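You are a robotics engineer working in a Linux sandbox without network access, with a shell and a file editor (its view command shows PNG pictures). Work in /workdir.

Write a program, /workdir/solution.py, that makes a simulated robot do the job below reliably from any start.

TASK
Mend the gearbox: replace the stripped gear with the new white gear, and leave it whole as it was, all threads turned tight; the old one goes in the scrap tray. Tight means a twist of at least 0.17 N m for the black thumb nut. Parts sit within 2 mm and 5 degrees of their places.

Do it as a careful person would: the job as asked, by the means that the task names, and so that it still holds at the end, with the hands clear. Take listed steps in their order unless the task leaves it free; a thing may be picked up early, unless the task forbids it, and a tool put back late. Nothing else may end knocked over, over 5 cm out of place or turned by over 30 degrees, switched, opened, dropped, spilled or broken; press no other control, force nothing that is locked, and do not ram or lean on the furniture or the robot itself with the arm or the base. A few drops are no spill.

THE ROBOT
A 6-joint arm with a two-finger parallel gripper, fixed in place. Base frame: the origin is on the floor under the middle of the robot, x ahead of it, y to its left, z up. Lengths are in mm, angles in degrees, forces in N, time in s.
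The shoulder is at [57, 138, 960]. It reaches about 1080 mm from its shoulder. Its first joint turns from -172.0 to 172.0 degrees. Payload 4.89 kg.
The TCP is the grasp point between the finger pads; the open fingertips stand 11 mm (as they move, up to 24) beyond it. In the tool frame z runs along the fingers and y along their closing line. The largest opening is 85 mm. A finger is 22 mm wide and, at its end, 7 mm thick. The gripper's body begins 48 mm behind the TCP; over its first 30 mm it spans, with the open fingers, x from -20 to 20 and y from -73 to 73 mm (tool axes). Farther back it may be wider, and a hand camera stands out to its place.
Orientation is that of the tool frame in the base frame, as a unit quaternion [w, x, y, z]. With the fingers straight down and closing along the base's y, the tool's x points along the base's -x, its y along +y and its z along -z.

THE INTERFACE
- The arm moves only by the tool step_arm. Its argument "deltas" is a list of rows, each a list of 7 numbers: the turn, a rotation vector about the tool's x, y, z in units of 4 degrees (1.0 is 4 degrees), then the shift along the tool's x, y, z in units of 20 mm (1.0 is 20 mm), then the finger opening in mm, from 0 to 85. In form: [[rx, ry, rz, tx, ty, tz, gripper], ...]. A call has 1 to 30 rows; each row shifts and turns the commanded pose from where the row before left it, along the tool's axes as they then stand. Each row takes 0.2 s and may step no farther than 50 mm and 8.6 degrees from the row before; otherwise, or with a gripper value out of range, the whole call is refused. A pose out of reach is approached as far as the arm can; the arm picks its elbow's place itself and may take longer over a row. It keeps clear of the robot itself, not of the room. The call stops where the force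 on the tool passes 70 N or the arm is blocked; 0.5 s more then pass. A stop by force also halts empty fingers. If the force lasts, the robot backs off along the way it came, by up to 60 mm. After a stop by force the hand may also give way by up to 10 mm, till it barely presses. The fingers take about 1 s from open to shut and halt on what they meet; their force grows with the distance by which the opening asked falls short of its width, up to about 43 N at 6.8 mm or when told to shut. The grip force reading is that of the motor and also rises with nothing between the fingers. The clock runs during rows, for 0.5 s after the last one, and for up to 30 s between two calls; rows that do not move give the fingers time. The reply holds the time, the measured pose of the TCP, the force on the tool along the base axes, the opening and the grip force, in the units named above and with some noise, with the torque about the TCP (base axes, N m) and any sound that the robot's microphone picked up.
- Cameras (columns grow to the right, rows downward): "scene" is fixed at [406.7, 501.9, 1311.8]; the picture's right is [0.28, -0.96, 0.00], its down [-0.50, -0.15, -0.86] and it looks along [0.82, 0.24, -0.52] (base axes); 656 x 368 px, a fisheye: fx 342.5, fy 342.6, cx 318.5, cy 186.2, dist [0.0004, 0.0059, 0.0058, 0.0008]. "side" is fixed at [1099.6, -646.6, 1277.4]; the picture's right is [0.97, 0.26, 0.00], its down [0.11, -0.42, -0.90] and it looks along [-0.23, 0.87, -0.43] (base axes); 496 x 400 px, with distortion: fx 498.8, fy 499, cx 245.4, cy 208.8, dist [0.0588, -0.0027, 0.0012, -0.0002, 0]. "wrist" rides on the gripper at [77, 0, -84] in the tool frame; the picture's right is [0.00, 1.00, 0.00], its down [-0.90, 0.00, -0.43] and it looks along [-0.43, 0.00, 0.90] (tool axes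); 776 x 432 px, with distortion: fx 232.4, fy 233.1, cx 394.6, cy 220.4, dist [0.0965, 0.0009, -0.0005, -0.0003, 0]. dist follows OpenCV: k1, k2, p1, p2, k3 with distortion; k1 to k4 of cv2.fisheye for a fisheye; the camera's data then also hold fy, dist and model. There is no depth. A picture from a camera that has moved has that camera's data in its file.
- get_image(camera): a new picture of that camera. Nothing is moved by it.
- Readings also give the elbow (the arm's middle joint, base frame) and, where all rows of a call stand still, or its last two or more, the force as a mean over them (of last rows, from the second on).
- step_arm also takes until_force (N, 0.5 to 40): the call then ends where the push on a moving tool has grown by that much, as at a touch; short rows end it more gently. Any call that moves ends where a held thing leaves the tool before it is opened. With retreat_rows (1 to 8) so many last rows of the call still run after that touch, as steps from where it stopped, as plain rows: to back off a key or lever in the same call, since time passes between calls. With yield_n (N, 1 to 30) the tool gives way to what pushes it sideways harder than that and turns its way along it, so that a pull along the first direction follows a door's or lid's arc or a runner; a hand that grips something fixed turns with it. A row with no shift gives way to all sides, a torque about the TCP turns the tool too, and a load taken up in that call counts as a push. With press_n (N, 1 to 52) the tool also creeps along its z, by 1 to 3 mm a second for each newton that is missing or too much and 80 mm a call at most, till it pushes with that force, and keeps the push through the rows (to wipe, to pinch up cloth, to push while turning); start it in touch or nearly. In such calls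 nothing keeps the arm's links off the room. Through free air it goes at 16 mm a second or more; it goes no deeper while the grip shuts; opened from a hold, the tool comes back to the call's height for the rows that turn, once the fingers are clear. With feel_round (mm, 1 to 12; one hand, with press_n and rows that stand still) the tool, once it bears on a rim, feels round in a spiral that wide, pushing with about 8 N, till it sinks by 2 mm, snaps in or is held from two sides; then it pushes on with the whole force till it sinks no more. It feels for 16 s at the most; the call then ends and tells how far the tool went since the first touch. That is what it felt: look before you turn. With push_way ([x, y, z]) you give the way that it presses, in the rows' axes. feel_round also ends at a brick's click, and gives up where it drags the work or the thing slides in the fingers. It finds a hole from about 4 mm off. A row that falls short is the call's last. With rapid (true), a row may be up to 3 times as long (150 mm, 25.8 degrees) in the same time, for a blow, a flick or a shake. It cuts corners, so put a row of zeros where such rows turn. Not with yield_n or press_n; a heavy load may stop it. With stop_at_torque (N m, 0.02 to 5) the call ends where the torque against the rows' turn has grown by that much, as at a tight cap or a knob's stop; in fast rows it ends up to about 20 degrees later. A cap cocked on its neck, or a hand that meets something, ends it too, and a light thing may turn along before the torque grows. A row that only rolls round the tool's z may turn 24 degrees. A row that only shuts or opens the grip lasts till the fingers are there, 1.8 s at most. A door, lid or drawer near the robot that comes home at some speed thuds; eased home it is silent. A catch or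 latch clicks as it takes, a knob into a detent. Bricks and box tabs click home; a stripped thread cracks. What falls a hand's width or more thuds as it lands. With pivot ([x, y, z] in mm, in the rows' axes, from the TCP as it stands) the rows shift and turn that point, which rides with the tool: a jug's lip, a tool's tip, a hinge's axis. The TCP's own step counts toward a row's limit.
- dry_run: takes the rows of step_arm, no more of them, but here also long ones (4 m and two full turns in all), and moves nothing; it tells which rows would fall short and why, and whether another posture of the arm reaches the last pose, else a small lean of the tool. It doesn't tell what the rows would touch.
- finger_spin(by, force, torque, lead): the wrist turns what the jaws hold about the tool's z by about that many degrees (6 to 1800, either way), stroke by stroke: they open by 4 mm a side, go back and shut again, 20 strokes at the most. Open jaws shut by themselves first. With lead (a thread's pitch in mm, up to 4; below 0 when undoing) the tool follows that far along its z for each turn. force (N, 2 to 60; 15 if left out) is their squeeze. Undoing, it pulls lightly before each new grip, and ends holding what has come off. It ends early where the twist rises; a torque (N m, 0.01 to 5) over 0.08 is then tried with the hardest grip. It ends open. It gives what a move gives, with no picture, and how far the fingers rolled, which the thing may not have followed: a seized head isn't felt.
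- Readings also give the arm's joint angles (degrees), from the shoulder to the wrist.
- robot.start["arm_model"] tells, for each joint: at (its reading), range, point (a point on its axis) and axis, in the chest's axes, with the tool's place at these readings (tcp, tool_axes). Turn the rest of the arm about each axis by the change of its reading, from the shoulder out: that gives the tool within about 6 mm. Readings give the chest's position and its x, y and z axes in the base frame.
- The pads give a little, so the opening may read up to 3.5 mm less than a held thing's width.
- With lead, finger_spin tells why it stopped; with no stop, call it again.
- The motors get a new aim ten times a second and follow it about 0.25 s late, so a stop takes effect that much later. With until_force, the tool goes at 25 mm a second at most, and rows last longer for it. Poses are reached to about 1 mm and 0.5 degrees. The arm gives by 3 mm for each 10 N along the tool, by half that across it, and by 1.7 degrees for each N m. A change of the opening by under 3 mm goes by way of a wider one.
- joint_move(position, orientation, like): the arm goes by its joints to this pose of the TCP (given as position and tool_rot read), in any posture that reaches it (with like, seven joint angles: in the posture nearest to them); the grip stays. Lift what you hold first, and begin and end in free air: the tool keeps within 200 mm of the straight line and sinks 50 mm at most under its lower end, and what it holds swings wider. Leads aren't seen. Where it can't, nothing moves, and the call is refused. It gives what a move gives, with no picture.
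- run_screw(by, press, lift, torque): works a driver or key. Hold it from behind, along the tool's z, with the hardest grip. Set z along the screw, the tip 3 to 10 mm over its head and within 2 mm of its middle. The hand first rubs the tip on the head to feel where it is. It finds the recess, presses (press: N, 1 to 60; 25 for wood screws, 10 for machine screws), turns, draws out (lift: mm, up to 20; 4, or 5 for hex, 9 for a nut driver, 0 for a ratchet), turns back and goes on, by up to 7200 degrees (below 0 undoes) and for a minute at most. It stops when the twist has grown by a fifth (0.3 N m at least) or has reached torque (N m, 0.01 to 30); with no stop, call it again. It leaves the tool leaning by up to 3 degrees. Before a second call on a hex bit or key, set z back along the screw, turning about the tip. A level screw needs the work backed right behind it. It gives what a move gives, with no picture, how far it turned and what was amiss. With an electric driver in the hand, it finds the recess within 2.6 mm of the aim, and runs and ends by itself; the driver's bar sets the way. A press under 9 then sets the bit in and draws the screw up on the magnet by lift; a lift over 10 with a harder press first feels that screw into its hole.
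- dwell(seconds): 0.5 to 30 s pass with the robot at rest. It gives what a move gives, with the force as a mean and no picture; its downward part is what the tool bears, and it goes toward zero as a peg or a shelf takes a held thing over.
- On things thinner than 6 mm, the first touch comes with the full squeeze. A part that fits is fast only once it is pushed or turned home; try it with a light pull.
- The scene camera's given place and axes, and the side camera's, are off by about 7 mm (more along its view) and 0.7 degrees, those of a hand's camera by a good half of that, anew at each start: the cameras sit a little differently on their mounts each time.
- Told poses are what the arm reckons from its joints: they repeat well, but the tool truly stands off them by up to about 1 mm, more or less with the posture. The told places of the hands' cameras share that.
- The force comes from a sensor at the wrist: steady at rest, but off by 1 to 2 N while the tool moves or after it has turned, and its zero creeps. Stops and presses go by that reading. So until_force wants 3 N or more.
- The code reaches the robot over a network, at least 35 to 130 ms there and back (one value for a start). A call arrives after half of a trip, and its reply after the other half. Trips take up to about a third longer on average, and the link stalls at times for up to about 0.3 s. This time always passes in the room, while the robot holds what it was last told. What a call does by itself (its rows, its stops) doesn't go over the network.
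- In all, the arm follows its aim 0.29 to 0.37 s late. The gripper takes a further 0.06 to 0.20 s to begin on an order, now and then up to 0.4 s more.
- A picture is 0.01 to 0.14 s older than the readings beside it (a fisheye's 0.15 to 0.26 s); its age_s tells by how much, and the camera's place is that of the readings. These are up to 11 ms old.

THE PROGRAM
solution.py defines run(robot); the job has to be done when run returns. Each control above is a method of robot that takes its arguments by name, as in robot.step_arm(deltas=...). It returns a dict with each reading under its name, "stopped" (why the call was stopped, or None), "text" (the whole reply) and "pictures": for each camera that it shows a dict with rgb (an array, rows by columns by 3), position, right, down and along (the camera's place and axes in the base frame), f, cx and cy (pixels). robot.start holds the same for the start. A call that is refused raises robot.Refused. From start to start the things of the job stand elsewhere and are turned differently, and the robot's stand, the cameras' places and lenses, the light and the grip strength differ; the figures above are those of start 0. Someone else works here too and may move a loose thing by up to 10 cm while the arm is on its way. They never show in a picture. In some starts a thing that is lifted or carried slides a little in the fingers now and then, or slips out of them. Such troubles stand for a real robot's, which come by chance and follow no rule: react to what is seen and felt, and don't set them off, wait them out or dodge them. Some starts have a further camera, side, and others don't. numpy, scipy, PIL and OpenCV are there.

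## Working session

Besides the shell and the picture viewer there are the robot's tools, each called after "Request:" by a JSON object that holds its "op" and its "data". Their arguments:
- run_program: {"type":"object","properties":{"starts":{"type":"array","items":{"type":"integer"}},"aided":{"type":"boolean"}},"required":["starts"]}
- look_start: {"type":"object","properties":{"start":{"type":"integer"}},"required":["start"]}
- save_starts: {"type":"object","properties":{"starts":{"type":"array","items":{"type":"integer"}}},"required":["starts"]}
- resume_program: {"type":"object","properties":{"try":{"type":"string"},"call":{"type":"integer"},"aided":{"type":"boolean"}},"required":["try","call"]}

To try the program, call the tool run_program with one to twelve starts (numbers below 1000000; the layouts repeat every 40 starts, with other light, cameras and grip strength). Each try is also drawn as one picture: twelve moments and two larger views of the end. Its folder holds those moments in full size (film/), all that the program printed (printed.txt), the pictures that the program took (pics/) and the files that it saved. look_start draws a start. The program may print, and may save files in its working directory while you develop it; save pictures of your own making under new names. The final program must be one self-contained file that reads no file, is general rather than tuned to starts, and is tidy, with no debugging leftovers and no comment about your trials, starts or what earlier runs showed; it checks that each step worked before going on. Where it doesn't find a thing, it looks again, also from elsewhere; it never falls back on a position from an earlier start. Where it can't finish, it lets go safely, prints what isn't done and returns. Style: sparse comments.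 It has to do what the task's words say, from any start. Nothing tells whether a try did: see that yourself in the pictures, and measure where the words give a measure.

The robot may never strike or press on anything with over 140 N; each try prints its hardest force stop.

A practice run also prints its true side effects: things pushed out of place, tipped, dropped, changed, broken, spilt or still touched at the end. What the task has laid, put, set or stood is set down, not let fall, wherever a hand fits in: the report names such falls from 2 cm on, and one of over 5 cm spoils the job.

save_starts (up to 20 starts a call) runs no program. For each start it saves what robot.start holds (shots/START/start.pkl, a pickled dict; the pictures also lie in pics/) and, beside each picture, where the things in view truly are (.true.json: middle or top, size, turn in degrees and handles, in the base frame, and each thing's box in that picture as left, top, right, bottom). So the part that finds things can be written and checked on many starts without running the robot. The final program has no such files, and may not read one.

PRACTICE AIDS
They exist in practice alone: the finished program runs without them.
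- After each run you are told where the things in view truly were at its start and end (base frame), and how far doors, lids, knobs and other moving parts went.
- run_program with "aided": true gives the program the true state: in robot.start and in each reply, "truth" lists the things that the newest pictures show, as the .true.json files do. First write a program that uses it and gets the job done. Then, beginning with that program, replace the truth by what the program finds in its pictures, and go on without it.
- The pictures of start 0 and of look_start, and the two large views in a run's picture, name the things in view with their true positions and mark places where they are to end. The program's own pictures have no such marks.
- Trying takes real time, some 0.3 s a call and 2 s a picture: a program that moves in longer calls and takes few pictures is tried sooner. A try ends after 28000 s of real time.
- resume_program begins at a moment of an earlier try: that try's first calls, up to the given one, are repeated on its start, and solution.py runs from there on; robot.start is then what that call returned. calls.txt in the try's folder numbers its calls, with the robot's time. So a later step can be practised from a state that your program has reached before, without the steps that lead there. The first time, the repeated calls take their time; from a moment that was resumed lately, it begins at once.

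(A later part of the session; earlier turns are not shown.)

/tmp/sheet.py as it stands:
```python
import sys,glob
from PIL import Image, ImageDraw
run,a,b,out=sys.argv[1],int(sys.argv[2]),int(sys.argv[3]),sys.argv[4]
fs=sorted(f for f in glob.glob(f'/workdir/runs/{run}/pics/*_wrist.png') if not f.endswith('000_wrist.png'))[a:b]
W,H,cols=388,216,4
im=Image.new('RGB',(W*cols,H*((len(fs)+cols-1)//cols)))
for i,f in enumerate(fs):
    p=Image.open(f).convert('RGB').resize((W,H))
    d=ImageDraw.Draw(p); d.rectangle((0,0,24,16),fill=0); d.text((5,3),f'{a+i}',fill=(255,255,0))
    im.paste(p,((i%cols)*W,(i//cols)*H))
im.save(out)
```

Request:
{"op": "run_program", "data": {"starts": [203,243,171,172,173,174,175,176,177,178,179,180]}}

```text
start 203: the program ran to its end; ended at 940 s after 520 calls; force stops 0; side effects: none; picture: runs/059_start203/film.png
truly, at the start (base frame, mm): gearbox frame middle [748.0, 446.0, 788.0], turned -44.0 degrees; gearbox cover middle [748.0, 446.0, 824.0], turned -44.0 degrees; white gear middle [567.0, 541.0, 768.0], turned 28.0 degrees; blue gear middle [756.0, 438.0, 805.0], turned -44.0 degrees; green gear middle [781.0, 414.0, 809.0], turned -44.0 degrees; black thumb nut middle [687.0, 505.0, 826.0], turned -44.0 degrees; black thumb nut middle [809.0, 386.0, 826.0], turned -44.0 degrees; stripped gear middle [733.0, 463.0, 801.0], turned -44.0 degrees; tray scrap top [837.0, 199.0, 754.0], turned -43.0 degrees
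truly, at the end (base frame, mm): gearbox frame middle [748.0, 445.0, 788.0], turned -44.0 degrees; gearbox cover middle [748.0, 445.0, 824.0], turned -44.0 degrees; white gear middle [731.0, 461.0, 801.0], turned -31.0 degrees; blue gear middle [756.0, 437.0, 805.0], turned -48.0 degrees; green gear middle [781.0, 413.0, 809.0], turned -59.0 degrees; black thumb nut middle [687.0, 505.0, 826.0], turned 86.0 degrees; black thumb nut middle [809.0, 386.0, 826.0], turned -57.0 degrees; stripped gear middle [837.0, 198.0, 768.0], turned 111.0 degrees; tray scrap top [837.0, 199.0, 754.0], turned -43.0 degrees; white knight middle [853.0, 554.0, 770.0], turned 59.0 degrees; white rook middle [843.0, 566.0, 770.0], turned -16.0 degrees; white bishop middle [864.0, 544.0, 771.0], turned -16.0 degrees; white queen middle [875.0, 534.0, 772.0], turned -33.0 degrees; white king middle [886.0, 522.0, 773.0], turned -45.0 degrees; white bishop middle [897.0, 511.0, 771.0], turned -19.0 degrees; white pawn middle [865.0, 566.0, 768.0], turned -46.0 degrees
truly, parts that move: carton lid turns from 0 (shut) to 150 (open) degrees: -0 at the start, -0 to -0 on the way, -0 at the end; clock lever turns from -4 (shut) to 4 (open) degrees: 3.5 at the start, 3.5 to 3.5 on the way, 3.5 at the end; far chessboard half turns from 180 (shut) to 0 (open) degrees: -0 at the start, -0 to -0 on the way, -0 at the end

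start 243: the program ran to its end; ended at 881 s after 508 calls; force stops 0; side effects: none; picture: runs/059_start243/film.png
truly, at the start (base frame, mm): gearbox frame middle [748.0, 445.0, 788.0], turned -44.0 degrees; gearbox cover middle [748.0, 445.0, 824.0], turned -44.0 degrees; white gear middle [567.0, 540.0, 768.0], turned 28.0 degrees; blue gear middle [756.0, 437.0, 805.0], turned -44.0 degrees; green gear middle [781.0, 413.0, 809.0], turned -44.0 degrees; black thumb nut middle [687.0, 504.0, 826.0], turned -44.0 degrees; black thumb nut middle [809.0, 386.0, 826.0], turned -44.0 degrees; stripped gear middle [733.0, 463.0, 801.0], turned -44.0 degrees; tray scrap top [837.0, 199.0, 754.0], turned -43.0 degrees
truly, at the end (base frame, mm): gearbox frame middle [749.0, 446.0, 788.0], turned -44.0 degrees; gearbox cover middle [749.0, 446.0, 824.0], turned -45.0 degrees; white gear middle [732.0, 462.0, 801.0], turned 61.0 degrees; blue gear middle [757.0, 438.0, 805.0], turned -45.0 degrees; green gear middle [781.0, 414.0, 809.0], turned -15.0 degrees; black thumb nut middle [688.0, 506.0, 826.0], turned 89.0 degrees; black thumb nut middle [809.0, 386.0, 826.0], turned -33.0 degrees; stripped gear middle [836.0, 197.0, 768.0], turned 105.0 degrees; tray scrap top [837.0, 199.0, 754.0], turned -43.0 degrees; white knight middle [853.0, 554.0, 770.0], turned 59.0 degrees; white rook middle [843.0, 565.0, 770.0], turned -16.0 degrees; white bishop middle [865.0, 544.0, 771.0], turned -16.0 degrees; white queen middle [875.0, 533.0, 772.0], turned -33.0 degrees; white king middle [886.0, 522.0, 773.0], turned -45.0 degrees; white bishop middle [897.0, 511.0, 771.0], turned -19.0 degrees; white pawn middle [865.0, 566.0, 768.0],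 turned -46.0 degrees
truly, parts that move: carton lid turns from 0 (shut) to 150 (open) degrees: -0 at the start, -0 to -0 on the way, -0 at the end; clock start and pause key slides from 0 (shut) to 2 (open) mm: -0 at the start, -0 to -0 on the way, -0 at the end; clock lever turns from -4 (shut) to 4 (open) degrees: 3.5 at the start, 3.5 to 3.5 on the way, 3.5 at the end

start 171: the program ran to its end; ended at 836 s after 505 calls; force stops 0; side effects: none; picture: runs/059_start171/film.png
truly, at the start (base frame, mm): gearbox frame middle [749.0, 362.0, 788.0], turned -31.0 degrees; gearbox cover middle [749.0, 362.0, 824.0], turned -31.0 degrees; white gear middle [541.0, 498.0, 768.0], turned -158.0 degrees; blue gear middle [759.0, 356.0, 805.0], turned -31.0 degrees; green gear middle [788.0, 338.0, 809.0], turned -31.0 degrees; black thumb nut middle [676.0, 405.0, 826.0], turned -31.0 degrees; black thumb nut middle [822.0, 318.0, 826.0], turned -31.0 degrees; stripped gear middle [730.0, 375.0, 801.0], turned -31.0 degrees; tray scrap top [837.0, 164.0, 754.0], turned -51.0 degrees
truly, at the end (base frame, mm): gearbox frame middle [748.0, 362.0, 788.0], turned -31.0 degrees; gearbox cover middle [748.0, 362.0, 824.0], turned -31.0 degrees; white gear middle [728.0, 374.0, 801.0], turned 148.0 degrees; blue gear middle [758.0, 356.0, 805.0], turned -31.0 degrees; green gear middle [787.0, 338.0, 809.0], turned -16.0 degrees; black thumb nut middle [676.0, 406.0, 826.0], turned 94.0 degrees; black thumb nut middle [821.0, 318.0, 826.0], turned -22.0 degrees; stripped gear middle [837.0, 166.0, 768.0], turned 15.0 degrees; tray scrap top [837.0, 164.0, 754.0], turned -51.0 degrees; white knight middle [853.0, 484.0, 770.0],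 turned 59.0 degrees; white rook middle [843.0, 495.0, 770.0], turned -16.0 degrees; white bishop middle [864.0, 474.0, 771.0], turned -16.0 degrees; white queen middle [875.0, 463.0, 772.0], turned -33.0 degrees; white king middle [886.0, 451.0, 773.0], turned -45.0 degrees; white bishop middle [897.0, 441.0, 771.0], turned -19.0 degrees; white pawn middle [865.0, 496.0, 768.0], turned -46.0 degrees
truly, parts that move: carton lid turns from 0 (shut) to 150 (open) degrees: -0 at the start, -0 to -0 on the way, -0 at the end

start 172: the program ran to its end; ended at 963 s after 542 calls; force stops 0; side effects: none; picture: runs/059_start172/film.png
truly, at the start (base frame, mm): gearbox frame middle [591.0, 456.0, 788.0], turned -70.0 degrees; gearbox cover middle [591.0, 456.0, 824.0], turned -70.0 degrees; white gear middle [485.0, 607.0, 768.0], turned 125.0 degrees; blue gear middle [595.0, 446.0, 805.0], turned -70.0 degrees; green gear middle [607.0, 413.0, 809.0], turned -70.0 degrees; black thumb nut middle [562.0, 536.0, 826.0], turned -70.0 degrees; black thumb nut middle [621.0, 376.0, 826.0], turned -70.0 degrees; stripped gear middle [585.0, 479.0, 801.0], turned -70.0 degrees; tray scrap top [738.0, 270.0, 754.0], turned 48.0 degrees
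truly, at the end (base frame, mm): gearbox frame middle [592.0, 457.0, 788.0], turned -70.0 degrees; gearbox cover middle [592.0, 457.0, 824.0], turned -70.0 degrees; white gear middle [584.0, 478.0, 801.0], turned 110.0 degrees; blue gear middle [596.0, 446.0, 805.0], turned -69.0 degrees; green gear middle [608.0, 414.0, 809.0], turned -70.0 degrees; black thumb nut middle [563.0, 536.0, 826.0], turned 69.0 degrees; black thumb nut middle [621.0, 377.0, 826.0], turned -152.0 degrees; stripped gear middle [736.0, 270.0, 768.0], turned 0.0 degrees; tray scrap top [738.0, 270.0, 754.0], turned 48.0 degrees; white knight middle [747.0, 589.0, 770.0], turned 59.0 degrees; white rook middle [737.0, 601.0, 770.0], turned -16.0 degrees; white bishop middle [759.0, 579.0, 771.0], turned -16.0 degrees; white queen middle [769.0, 569.0, 772.0], turned -33.0 degrees; white king middle [780.0, 557.0, 773.0], turned -45.0 degrees; white bishop middle [791.0, 546.0, 771.0], turned -19.0 degrees; white knight middle [802.0, 535.0, 770.0], turned 49.0 degrees
truly, parts that move: carton lid turns from 0 (shut) to 150 (open) degrees: -0 at the start, -0 to -0 on the way, -0 at the end; clock start and pause key slides from 0 (shut) to 2 (open) mm: -0 at the start, -0 to -0 on the way, -0 at the end; clock lever turns from -4 (shut) to 4 (open) degrees: 3.5 at the start, 3.5 to 3.5 on the way, 3.5 at the end

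start 173: the program ran to its end; ended at 865 s after 505 calls; force stops 0; side effects: none; picture: runs/059_start173/film.png
truly, at the start (base frame, mm): gearbox frame middle [661.0, 419.0, 788.0], turned -53.0 degrees; gearbox cover middle [661.0, 419.0, 824.0], turned -53.0 degrees; white gear middle [460.0, 661.0, 768.0], turned -96.0 degrees; blue gear middle [667.0, 410.0, 805.0], turned -53.0 degrees; green gear middle [688.0, 383.0, 809.0], turned -53.0 degrees; black thumb nut middle [610.0, 487.0, 826.0], turned -53.0 degrees; black thumb nut middle [712.0, 351.0, 826.0], turned -53.0 degrees; stripped gear middle [648.0, 439.0, 801.0], turned -53.0 degrees; tray scrap top [798.0, 256.0, 754.0], turned -50.0 degrees; spares tray middle [502.0, 655.0, 754.0], turned -46.0 degrees; scrap tray middle [798.0, 256.0, 760.0], turned -50.0 degrees
truly, at the end (base frame, mm): gearbox frame middle [660.0, 419.0, 788.0], turned -53.0 degrees; gearbox cover middle [659.0, 419.0, 824.0], turned -53.0 degrees; white gear middle [646.0, 438.0, 801.0], turned 126.0 degrees; blue gear middle [666.0, 410.0, 805.0], turned 125.0 degrees; green gear middle [687.0, 383.0, 809.0], turned -68.0 degrees; black thumb nut middle [609.0, 488.0, 826.0], turned 81.0 degrees; black thumb nut middle [711.0, 351.0, 826.0], turned 105.0 degrees; stripped gear middle [799.0, 258.0, 768.0], turned 0.0 degrees; tray scrap top [798.0, 256.0, 754.0], turned -50.0 degrees; white knight middle [818.0, 589.0, 770.0], turned 59.0 degrees; white queen middle [840.0, 569.0, 772.0], turned -33.0 degrees; white bishop middle [829.0, 579.0, 771.0], turned -16.0 degrees; white rook middle [808.0, 601.0, 770.0], turned -16.0 degrees; white king middle [851.0, 557.0, 773.0], turned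 -45.0 degrees; white bishop middle [862.0, 546.0, 771.0], turned -19.0 degrees; white knight middle [873.0, 535.0, 770.0], turned 49.0 degrees
truly, parts that move: carton lid turns from 0 (shut) to 150 (open) degrees: -0 at the start, -0 to -0 on the way, -0 at the end; far chessboard half turns from 180 (shut) to 0 (open) degrees: -0 at the start, -0 to -0 on the way, -0 at the end

start 174: the program ran to its end; ended at 886 s after 515 calls; force stops 0; side effects: none; picture: runs/059_start174/film.png
truly, at the start (base frame, mm): gearbox frame middle [751.0, 505.0, 788.0], turned -39.0 degrees; gearbox cover middle [751.0, 505.0, 824.0], turned -39.0 degrees; white gear middle [612.0, 455.0, 764.0], turned 128.0 degrees; blue gear middle [759.0, 498.0, 805.0], turned -39.0 degrees; green gear middle [786.0, 476.0, 809.0], turned -39.0 degrees; black thumb nut middle [685.0, 558.0, 826.0], turned -39.0 degrees; black thumb nut middle [816.0, 451.0, 826.0], turned -39.0 degrees; stripped gear middle [734.0, 521.0, 801.0], turned -39.0 degrees; tray scrap top [822.0, 285.0, 754.0], turned -46.0 degrees; scrap tray middle [822.0, 285.0, 760.0], turned -46.0 degrees
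truly, at the end (base frame, mm): gearbox frame middle [750.0, 505.0, 788.0], turned -40.0 degrees; gearbox cover middle [751.0, 505.0, 824.0], turned -40.0 degrees; white gear middle [732.0, 519.0, 801.0], turned 140.0 degrees; blue gear middle [759.0, 497.0, 805.0], turned -40.0 degrees; green gear middle [785.0, 476.0, 809.0], turned -24.0 degrees; black thumb nut middle [685.0, 559.0, 826.0], turned 90.0 degrees; black thumb nut middle [816.0, 450.0, 826.0], turned -28.0 degrees; stripped gear middle [822.0, 287.0, 768.0], turned -15.0 degrees; tray scrap top [822.0, 285.0, 754.0], turned -46.0 degrees; white knight middle [853.0, 625.0, 770.0], turned 59.0 degrees; white queen middle [875.0, 604.0, 772.0], turned -33.0 degrees; white rook middle [843.0, 636.0, 770.0], turned -16.0 degrees; white bishop middle [864.0, 615.0, 771.0], turned -16.0 degrees; white king middle [886.0, 593.0, 773.0], turned -45.0 degrees; white bishop middle [897.0, 582.0, 771.0], turned -19.0 degrees; white pawn middle [875.0, 626.0, 768.0], turned -19.0 degrees
truly, parts that move: carton lid turns from 0 (shut) to 150 (open) degrees: -0 at the start, -0 to -0 on the way, -0 at the end

start 175: the program ran to its end; ended at 940 s after 540 calls; force stops 0; side effects: none; picture: runs/059_start175/film.png
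truly, at the start (base frame, mm): gearbox frame middle [712.0, 549.0, 788.0], turned -24.0 degrees; gearbox cover middle [712.0, 549.0, 824.0], turned -24.0 degrees; white gear middle [492.0, 664.0, 768.0], turned 89.0 degrees; blue gear middle [722.0, 544.0, 805.0], turned -24.0 degrees; green gear middle [754.0, 531.0, 809.0], turned -24.0 degrees; black thumb nut middle [634.0, 583.0, 826.0], turned -24.0 degrees; black thumb nut middle [790.0, 515.0, 826.0], turned -24.0 degrees; stripped gear middle [691.0, 560.0, 801.0], turned -24.0 degrees; tray scrap top [728.0, 283.0, 754.0], turned -41.0 degrees
truly, at the end (base frame, mm): gearbox frame middle [713.0, 550.0, 788.0], turned -24.0 degrees; gearbox cover middle [713.0, 550.0, 824.0], turned -24.0 degrees; white gear middle [691.0, 560.0, 801.0], turned 158.0 degrees; blue gear middle [723.0, 545.0, 805.0], turned -26.0 degrees; green gear middle [754.0, 531.0, 809.0], turned -143.0 degrees; black thumb nut middle [635.0, 585.0, 826.0], turned 89.0 degrees; black thumb nut middle [790.0, 516.0, 826.0], turned 114.0 degrees; stripped gear middle [727.0, 282.0, 768.0], turned 129.0 degrees; tray scrap top [728.0, 283.0, 754.0], turned -41.0 degrees; white rook middle [772.0, 636.0, 770.0], turned -16.0 degrees; white knight middle [783.0, 625.0, 770.0], turned 59.0 degrees; white bishop middle [794.0, 615.0, 771.0], turned -16.0 degrees; white queen middle [804.0, 604.0, 772.0], turned -33.0 degrees; white pawn middle [782.0, 648.0, 768.0], turned -52.0 degrees; white pawn middle [794.0, 637.0, 768.0], turned -46.0 degrees; white king middle [816.0, 593.0, 773.0], turned -45.0 degrees
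truly, parts that move: carton lid turns from 0 (shut) to 150 (open) degrees: -0 at the start, -0 to -0 on the way, -0 at the end; clock start and pause key slides from 0 (shut) to 2 (open) mm: -0 at the start, -0 to -0 on the way, -0 at the end; clock lever turns from -4 (shut) to 4 (open) degrees: 3.5 at the start, 3.5 to 3.5 on the way, 3.5 at the end

start 176: the program ran to its end; ended at 913 s after 528 calls; force stops 0; side effects: none; picture: runs/059_start176/film.png
truly, at the start (base frame, mm): gearbox frame middle [703.0, 479.0, 788.0], turned -44.0 degrees; gearbox cover middle [703.0, 479.0, 824.0], turned -44.0 degrees; white gear middle [817.0, 575.0, 764.0], turned 141.0 degrees; blue gear middle [711.0, 471.0, 805.0], turned -44.0 degrees; green gear middle [736.0, 447.0, 809.0], turned -44.0 degrees; black thumb nut middle [641.0, 537.0, 826.0], turned -44.0 degrees; black thumb nut middle [764.0, 420.0, 826.0], turned -44.0 degrees; stripped gear middle [687.0, 496.0, 801.0], turned -44.0 degrees; tray scrap top [904.0, 363.0, 754.0], turned -42.0 degrees
truly, at the end (base frame, mm): gearbox frame middle [702.0, 478.0, 788.0], turned -44.0 degrees; gearbox cover middle [702.0, 478.0, 824.0], turned -44.0 degrees; white gear middle [685.0, 494.0, 801.0], turned 136.0 degrees; blue gear middle [710.0, 470.0, 805.0], turned 2.0 degrees; green gear middle [735.0, 446.0, 809.0], turned 116.0 degrees; black thumb nut middle [641.0, 537.0, 826.0], turned 121.0 degrees; black thumb nut middle [764.0, 419.0, 826.0], turned 129.0 degrees; stripped gear middle [886.0, 359.0, 768.0], turned 76.0 degrees; tray scrap top [904.0, 363.0, 754.0], turned -42.0 degrees; white knight middle [889.0, 660.0, 770.0], turned 59.0 degrees; white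 rook middle [878.0, 671.0, 770.0], turned -16.0 degrees; white bishop middle [900.0, 650.0, 771.0], turned -16.0 degrees; white queen middle [911.0, 639.0, 772.0], turned -33.0 degrees; white king middle [922.0, 628.0, 773.0], turned -45.0 degrees; scrap tray middle [904.0, 363.0, 760.0], turned -42.0 degrees; white bishop middle [933.0, 617.0, 771.0], turned -19.0 degrees
truly, parts that move: carton lid turns from 0 (shut) to 150 (open) degrees: -0 at the start, -0 to -0 on the way, -0 at the end; clock lever turns from -4 (shut) to 4 (open) degrees: 3.5 at the start, 3.5 to 3.5 on the way, 3.5 at the end

start 177: the program ran to its end; ended at 915 s after 529 calls; force stops 0; side effects: none; picture: runs/059_start177/film.png
truly, at the start (base frame, mm): gearbox frame middle [640.0, 548.0, 788.0], turned -43.0 degrees; gearbox cover middle [640.0, 548.0, 824.0], turned -43.0 degrees; white gear middle [505.0, 505.0, 764.0], turned 4.0 degrees; blue gear middle [648.0, 541.0, 805.0], turned -43.0 degrees; green gear middle [674.0, 517.0, 809.0], turned -43.0 degrees; black thumb nut middle [578.0, 606.0, 826.0], turned -43.0 degrees; black thumb nut middle [702.0, 491.0, 826.0], turned -43.0 degrees; stripped gear middle [625.0, 566.0, 801.0], turned -43.0 degrees; tray scrap top [709.0, 332.0, 754.0], turned -47.0 degrees; scrap tray middle [709.0, 332.0, 760.0], turned -47.0 degrees
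truly, at the end (base frame, mm): gearbox frame middle [641.0, 549.0, 788.0], turned -43.0 degrees; gearbox cover middle [641.0, 549.0, 824.0], turned -43.0 degrees; white gear middle [624.0, 565.0, 801.0], turned 33.0 degrees; blue gear middle [649.0, 542.0, 805.0], turned 28.0 degrees; green gear middle [674.0, 518.0, 809.0], turned -73.0 degrees; black thumb nut middle [579.0, 607.0, 826.0], turned -37.0 degrees; black thumb nut middle [703.0, 491.0, 826.0], turned -37.0 degrees; stripped gear middle [707.0, 332.0, 768.0], turned 106.0 degrees; tray scrap top [709.0, 332.0, 754.0], turned -47.0 degrees; white knight middle [747.0, 660.0, 770.0], turned 59.0 degrees; white rook middle [737.0, 671.0, 770.0], turned -16.0 degrees; white bishop middle [759.0, 650.0, 771.0], turned -16.0 degrees; white queen middle [769.0, 639.0, 772.0], turned -33.0 degrees; white king middle [780.0, 628.0, 773.0], turned -45.0 degrees; white bishop middle [791.0, 617.0, 771.0], turned -19.0 degrees; white pawn middle [759.0, 672.0, 768.0], turned -46.0 degrees
truly, parts that move: carton lid turns from 0 (shut) to 150 (open) degrees: -0 at the start, -0 to -0 on the way, -0 at the end; clock start and pause key slides from 0 (shut) to 2 (open) mm: -0 at the start, -0 to -0 on the way, -0 at the end; clock lever turns from -4 (shut) to 4 (open) degrees: 3.5 at the start, 3.5 to 3.5 on the way, 3.5 at the end

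start 178: the program ran to its end; ended at 962 s after 561 calls; force stops 0; side effects: none; picture: runs/059_start178/film.png
truly, at the start (base frame, mm): gearbox frame middle [717.0, 443.0, 788.0], turned -36.0 degrees; gearbox cover middle [717.0, 443.0, 824.0], turned -36.0 degrees; white gear middle [838.0, 498.0, 764.0], turned -119.0 degrees; blue gear middle [726.0, 436.0, 805.0], turned -36.0 degrees; green gear middle [754.0, 416.0, 809.0], turned -36.0 degrees; black thumb nut middle [648.0, 492.0, 826.0], turned -36.0 degrees; black thumb nut middle [786.0, 393.0, 826.0], turned -36.0 degrees; stripped gear middle [699.0, 458.0, 801.0], turned -36.0 degrees; tray scrap top [876.0, 320.0, 754.0], turned -58.0 degrees
truly, at the end (base frame, mm): gearbox frame middle [717.0, 443.0, 788.0], turned -36.0 degrees; gearbox cover middle [717.0, 443.0, 824.0], turned -36.0 degrees; white gear middle [698.0, 457.0, 801.0], turned -109.0 degrees; blue gear middle [726.0, 436.0, 805.0], turned 37.0 degrees; green gear middle [754.0, 416.0, 809.0], turned -50.0 degrees; black thumb nut middle [648.0, 493.0, 826.0], turned 113.0 degrees; black thumb nut middle [786.0, 393.0, 826.0], turned 128.0 degrees; stripped gear middle [874.0, 320.0, 768.0], turned 90.0 degrees; tray scrap top [876.0, 320.0, 754.0], turned -58.0 degrees; scrap tray middle [876.0, 320.0, 760.0], turned -58.0 degrees; spares tray middle [588.0, 626.0, 754.0], turned -35.0 degrees; white queen middle [910.0, 640.0, 772.0], turned -33.0 degrees; white king middle [921.0, 628.0, 773.0], turned -45.0 degrees; white knight middle [889.0, 661.0, 770.0], turned 59.0 degrees; white bishop middle [900.0, 651.0, 771.0], turned -16.0 degrees; white rook middle [878.0, 672.0, 770.0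], turned -16.0 degrees
truly, parts that move: carton lid turns from 0 (shut) to 150 (open) degrees: -0 at the start, -0 to -0 on the way, -0 at the end; clock lever turns from -4 (shut) to 4 (open) degrees: 3.5 at the start, 3.5 to 3.5 on the way, 3.5 at the end

start 179: the program ran to its end; ended at 963 s after 582 calls; force stops 0; side effects: none; picture: runs/059_start179/film.png
truly, at the start (base frame, mm): gearbox frame middle [648.0, 371.0, 788.0], turned -80.0 degrees; gearbox cover middle [648.0, 371.0, 824.0], turned -80.0 degrees; white gear middle [487.0, 520.0, 768.0], turned 118.0 degrees; blue gear middle [650.0, 360.0, 805.0], turned -80.0 degrees; green gear middle [656.0, 326.0, 809.0], turned -80.0 degrees; black thumb nut middle [633.0, 454.0, 826.0], turned -80.0 degrees; black thumb nut middle [664.0, 287.0, 826.0], turned -80.0 degrees; stripped gear middle [646.0, 394.0, 801.0], turned -80.0 degrees; tray scrap top [785.0, 214.0, 754.0], turned -104.0 degrees; scrap tray middle [785.0, 214.0, 760.0], turned -104.0 degrees
truly, at the end (base frame, mm): gearbox frame middle [648.0, 372.0, 788.0], turned -80.0 degrees; gearbox cover middle [648.0, 372.0, 824.0], turned -80.0 degrees; white gear middle [644.0, 395.0, 801.0], turned 101.0 degrees; blue gear middle [650.0, 361.0, 805.0], turned 129.0 degrees; green gear middle [656.0, 327.0, 809.0], turned 103.0 degrees; black thumb nut middle [633.0, 456.0, 826.0], turned 56.0 degrees; black thumb nut middle [663.0, 289.0, 826.0], turned -143.0 degrees; stripped gear middle [783.0, 214.0, 768.0], turned 90.0 degrees; tray scrap top [785.0, 214.0, 754.0], turned -104.0 degrees; white knight middle [818.0, 519.0, 770.0], turned 59.0 degrees; white rook middle [808.0, 530.0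, 770.0], turned -16.0 degrees; white queen middle [840.0, 498.0, 772.0], turned -33.0 degrees; white bishop middle [829.0, 509.0, 771.0], turned -16.0 degrees; white king middle [851.0, 486.0, 773.0], turned -45.0 degrees; white bishop middle [862.0, 476.0, 771.0], turned -19.0 degrees; scrap tray middle [785.0, 214.0, 760.0], turned -104.0 degrees
truly, parts that move: carton lid turns from 0 (shut) to 150 (open) degrees: -0 at the start, -0 to -0 on the way, -0 at the end

start 180: the program ran to its end; ended at 931 s after 508 calls; force stops 0; side effects: none; picture: runs/059_start180/film.png
truly, at the start (base frame, mm): gearbox frame middle [706.0, 461.0, 788.0], turned -28.0 degrees; gearbox cover middle [706.0, 461.0, 824.0], turned -28.0 degrees; white gear middle [622.0, 646.0, 768.0], turned 86.0 degrees; blue gear middle [716.0, 456.0, 805.0], turned -28.0 degrees; green gear middle [747.0, 440.0, 809.0], turned -28.0 degrees; black thumb nut middle [631.0, 500.0, 826.0], turned -28.0 degrees; black thumb nut middle [781.0, 421.0, 826.0], turned -28.0 degrees; stripped gear middle [687.0, 474.0, 801.0], turned -28.0 degrees; tray scrap top [893.0, 354.0, 754.0], turned -55.0 degrees; spares tray middle [573.0, 643.0, 754.0], turned -51.0 degrees
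truly, at the end (base frame, mm): gearbox frame middle [706.0, 462.0, 788.0], turned -28.0 degrees; gearbox cover middle [706.0, 462.0, 824.0], turned -28.0 degrees; white gear middle [685.0, 473.0, 801.0], turned 152.0 degrees; blue gear middle [716.0, 457.0, 805.0], turned 46.0 degrees; green gear middle [747.0, 441.0, 809.0], turned 0.0 degrees; black thumb nut middle [631.0, 502.0, 826.0], turned 135.0 degrees; black thumb nut middle [781.0, 422.0, 826.0], turned -43.0 degrees; stripped gear middle [888.0, 352.0, 768.0], turned 75.0 degrees; tray scrap top [893.0, 354.0, 754.0], turned -55.0 degrees; spares tray middle [573.0, 643.0, 754.0], turned -51.0 degrees; scrap tray middle [893.0, 354.0, 760.0], turned -55.0 degrees; white knight middle [889.0, 660.0, 770.0], turned 59.0 degrees; white rook middle [878.0, 671.0, 770.0], turned -16.0 degrees; white bishop middle [900.0, 650.0, 771.0], turned -16.0 degrees; white queen middle [911.0, 639.0, 772.0], turned -33.0 degrees; white king middle [922.0, 628.0, 773.0], turned -45.0 degrees
truly, parts that move: carton lid turns from 0 (shut) to 150 (open) degrees: -0 at the start, -0 to -0 on the way, -0 at the end; clock lever turns from -4 (shut) to 4 (open) degrees: 3.5 at the start, 3.5 to 3.5 on the way, 3.5 at the end
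```

```bash
cd /workdir; cmp solution.py final_candidate_6.py && echo same; for d in runs/059_*; do echo -n "${d#runs/} [$(grep -c get_image $d/calls.txt)] printed='$(cat $d/printed.txt)': "; awk '{ if ($4=="get_image"){printf "%d ", n; n=0} else n++ }' $d/calls.txt; echo; done
```

```text
same
059_start171 [65] printed='': 1 1 1 1 1 1 1 1 2 1 1 1 2 1 52 1 56 1 12 1 11 1 14 1 8 6 1 7 7 2 1 12 1 2 2 2 1 10 1 2 2 2 1 11 1 7 7 2 1 11 1 7 7 2 1 62 1 3 2 2 1 71 1 1 1 
059_start172 [72] printed='': 1 1 1 1 1 1 2 1 1 2 1 1 2 1 55 1 55 1 16 1 16 1 16 1 11 6 1 7 7 2 1 8 1 2 7 2 1 12 1 2 2 2 1 6 1 6 2 2 1 6 1 1 7 7 2 1 11 1 7 7 2 1 61 1 7 2 2 1 64 1 1 1 
059_start173 [65] printed='': 1 1 1 1 1 1 1 1 2 1 1 1 2 1 54 1 56 1 16 1 16 1 16 1 6 6 1 7 2 2 1 13 1 4 5 2 1 7 1 7 3 2 1 11 1 7 7 2 1 10 1 3 4 2 1 61 1 4 2 2 1 64 1 1 1 
059_start174 [65] printed='': 1 1 1 1 1 1 1 1 2 1 1 1 2 1 56 1 50 1 16 1 16 1 16 1 6 6 1 7 7 2 1 10 1 2 2 2 1 7 1 7 7 2 1 11 1 5 7 2 1 10 1 7 7 2 1 65 1 7 5 2 1 62 1 1 1 
059_start175 [65] printed='': 1 1 1 1 1 1 1 1 2 1 1 1 2 1 56 1 56 1 13 1 16 1 13 1 6 6 1 7 7 2 1 16 1 7 2 2 1 12 1 7 7 2 1 15 1 4 7 2 1 7 1 7 7 2 1 67 1 7 7 2 1 67 1 1 1 
059_start176 [68] printed='': 1 1 1 1 1 1 1 1 2 1 1 1 2 1 55 1 54 1 11 1 16 1 16 1 11 6 1 7 2 7 7 7 2 1 12 1 7 7 2 1 7 1 5 7 2 1 11 1 7 7 2 1 6 1 3 2 2 1 61 1 4 2 2 1 64 1 1 1 
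059_start177 [65] printed='': 1 1 1 1 1 1 1 1 2 1 1 1 2 1 56 1 56 1 16 1 12 1 16 1 11 6 1 7 3 2 1 12 1 7 7 2 1 12 1 4 7 2 1 11 1 7 7 2 1 11 1 3 2 2 1 66 1 7 4 2 1 65 1 1 1 
059_start178 [76] printed='': 1 1 1 1 1 1 1 1 2 1 1 1 2 1 55 1 50 1 11 1 16 1 12 1 11 6 1 7 7 7 2 2 2 1 12 1 3 2 2 1 12 1 3 7 2 1 11 1 3 7 2 1 11 1 3 3 2 1 66 1 7 3 1 1 1 7 7 7 4 2 2 1 67 1 1 1 
059_start179 [72] printed='': 1 1 1 1 1 1 2 1 1 2 1 1 2 1 49 1 56 1 15 1 11 1 16 1 11 6 1 7 7 2 1 9 1 7 7 2 1 12 1 7 7 2 1 8 1 2 7 2 1 37 1 1 7 7 2 1 11 1 7 7 2 1 67 1 4 2 2 1 62 1 1 1 
059_start180 [65] printed='': 1 1 1 1 1 1 1 1 2 1 1 1 2 1 56 1 54 1 16 1 16 1 16 1 8 6 1 5 2 2 1 9 1 3 2 2 1 9 1 2 2 2 1 11 1 5 7 2 1 11 1 7 5 2 1 65 1 6 2 2 1 69 1 1 1 
059_start203 [68] printed='': 1 1 1 1 1 1 1 1 2 1 1 1 2 1 56 1 55 1 12 1 16 1 11 1 11 6 1 3 2 2 1 18 1 5 3 1 7 7 2 1 16 1 2 2 2 1 8 1 4 2 2 1 10 1 7 2 2 1 64 1 7 2 2 1 64 1 1 1 
059_start243 [65] printed='': 1 1 1 1 1 1 1 1 2 1 1 1 2 1 53 1 51 1 16 1 16 1 11 1 11 6 1 4 2 2 1 12 1 7 6 2 1 11 1 7 4 2 1 11 1 4 7 2 1 7 1 7 6 2 1 60 1 7 3 2 1 65 1 1 1 
```

```bash
cd /workdir && python /tmp/sheet.py 059_start172 45 49 /tmp/a.png; python /tmp/sheet.py 059_start179 45 57 /tmp/b.png; python /tmp/sheet.py 059_start178 59 71 /tmp/c.png; python /tmp/sheet.py 059_start203 32 36 /tmp/d.png; python - <<'E'
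from PIL import Image
for name,ks in (('rec','ab'),('rec2','cd')):
    ims=[Image.open(f'/tmp/{k}.png') for k in ks]
    im=Image.new('RGB',(ims[0].width,sum(i.height+8 for i in ims)),(255,255,255)); y=0
    for i in ims: im.paste(i,(0,y)); y+=i.height+8
    im.save(f'/tmp/{name}.png')
E
awk '{ d=$2-t; t=$2; if ($4=="get_image") {k++; if (k>=47 && k<=57) printf "\n[pic %d] ", k-1} else if (k>=47 && k<=57) printf "%.1f ", d }' runs/059_start179/calls.txt
```

```text
[pic 46] 1.8 2.1 
[pic 47] 2.4 
[pic 48] 2.2 1.0 1.1 1.1 1.1 1.1 2.2 1.5 1.1 1.6 1.1 1.7 1.1 1.7 1.1 1.6 1.1 1.8 1.1 1.7 1.1 1.8 1.1 1.7 1.1 1.7 1.1 1.7 1.1 1.8 2.1 2.4 4.8 2.1 1.3 1.6 1.9 
[pic 49] 3.1 
[pic 50] 3.7 
[pic 51] 2.3 3.9 1.1 1.1 1.1 1.0 1.1 
[pic 52] 1.1 1.0 1.1 1.1 1.1 2.1 1.5 
[pic 53] 1.8 2.0 
[pic 54] 2.3 
[pic 55] 2.2 1.1 1.0 1.1 1.1 1.1 2.3 1.8 1.3 1.0 2.3 
[pic 56] 2.7 
```

View /tmp/rec.png

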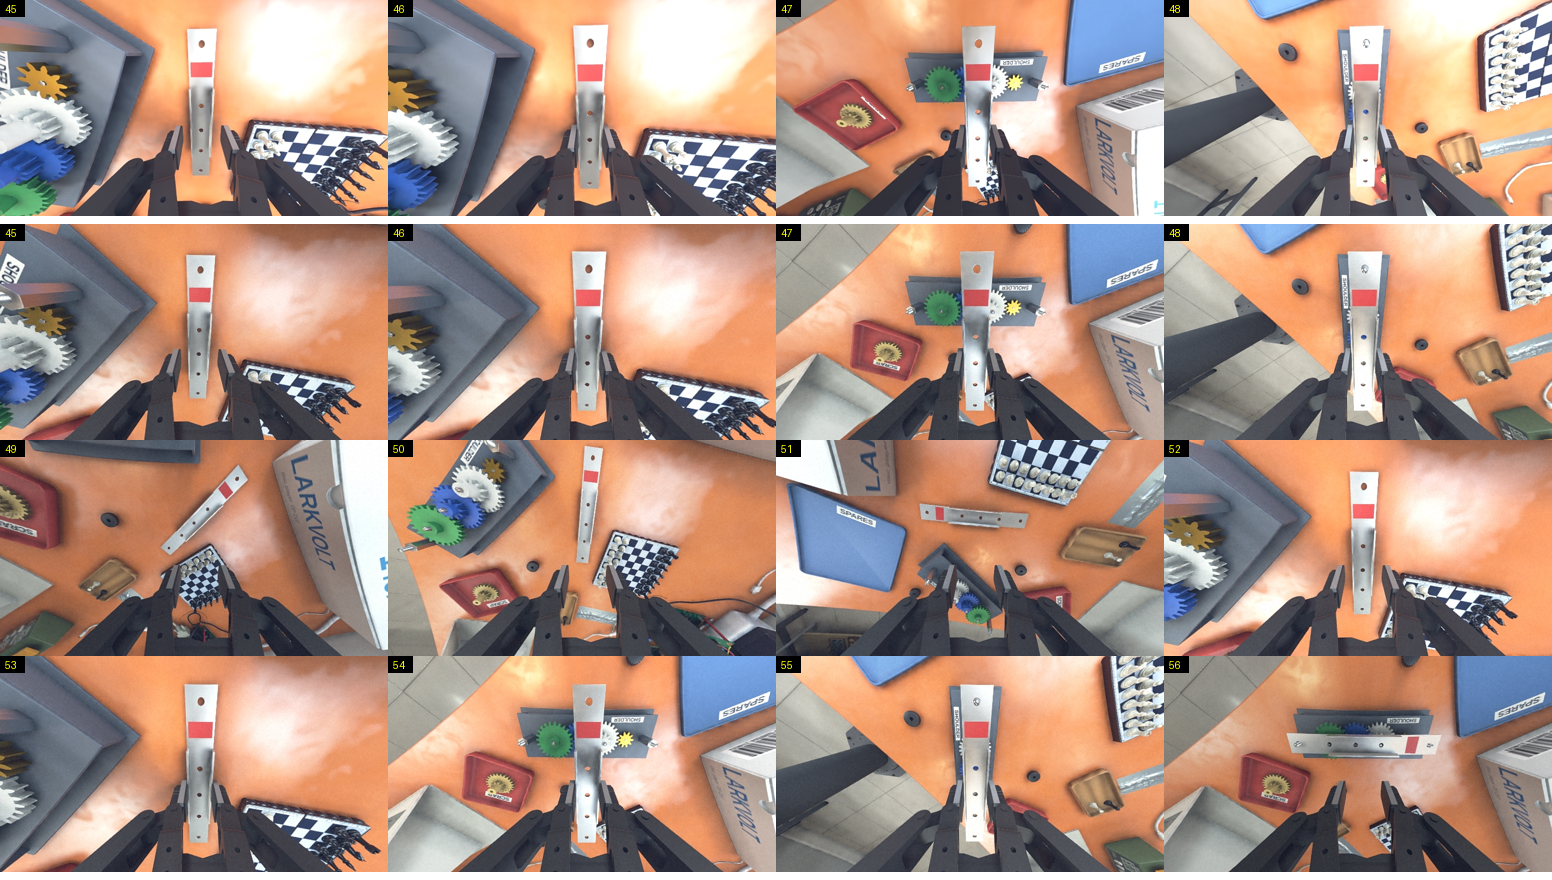

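View /tmp/rec2.png

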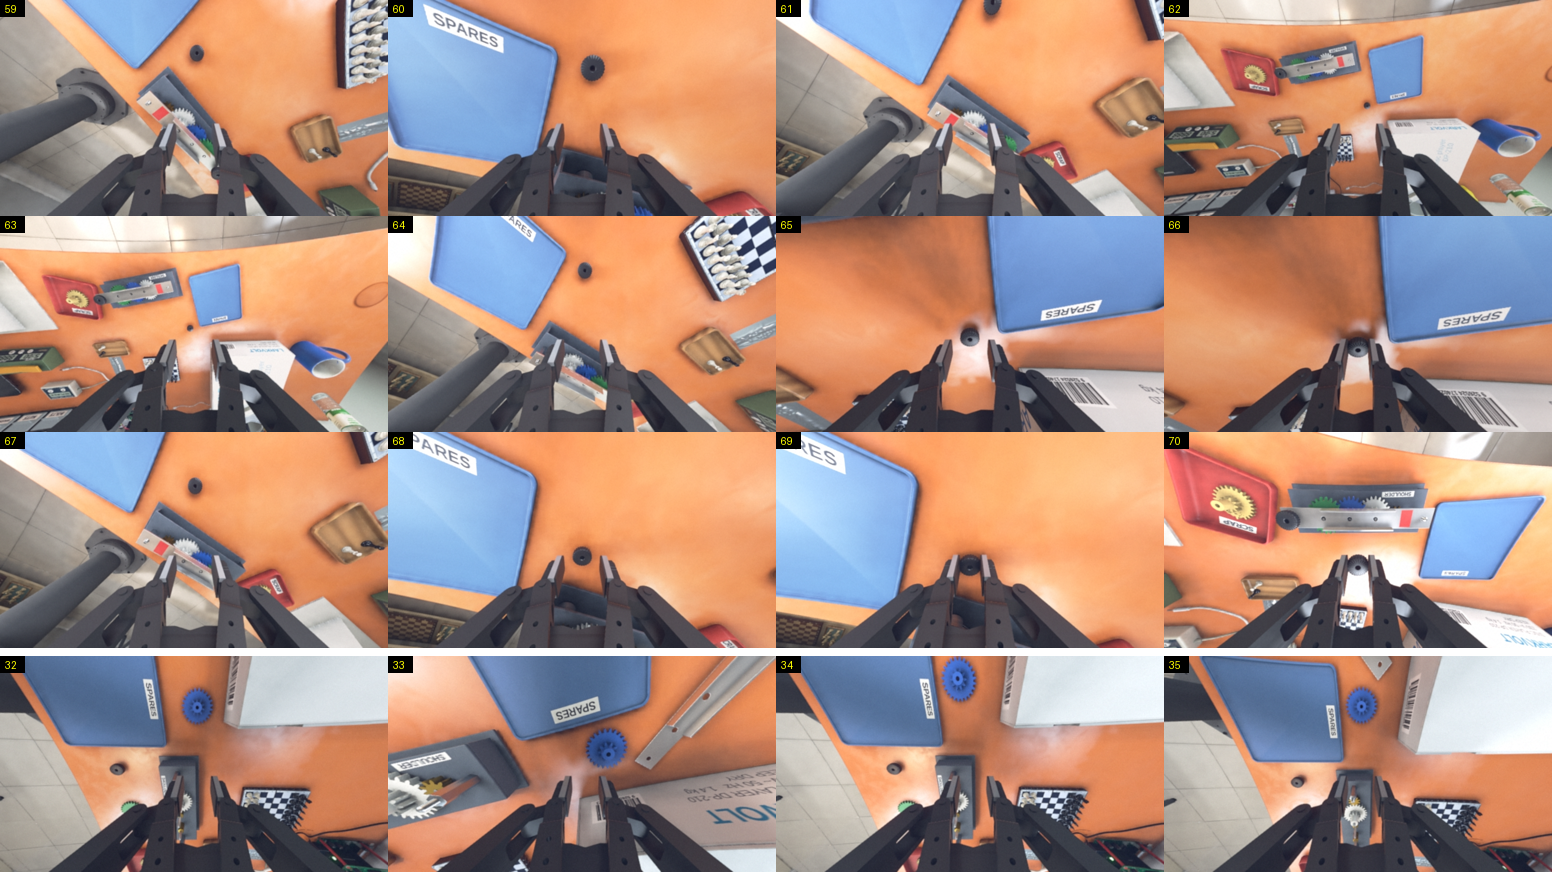

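```bash
cd /workdir && cmp solution.py final_candidate_6.py && echo same && python3 -m py_compile solution.py && echo compiles && wc -l solution.py && grep -nE "open\(|truth|imwrite|pickle|\.save\(" solution.py
```

```text
same
compiles
1426 solution.py
659:    def is_open(self, point):
869:                     for score, pose in spot(view, centre, 280) if self.desk.is_open(pose)]
```

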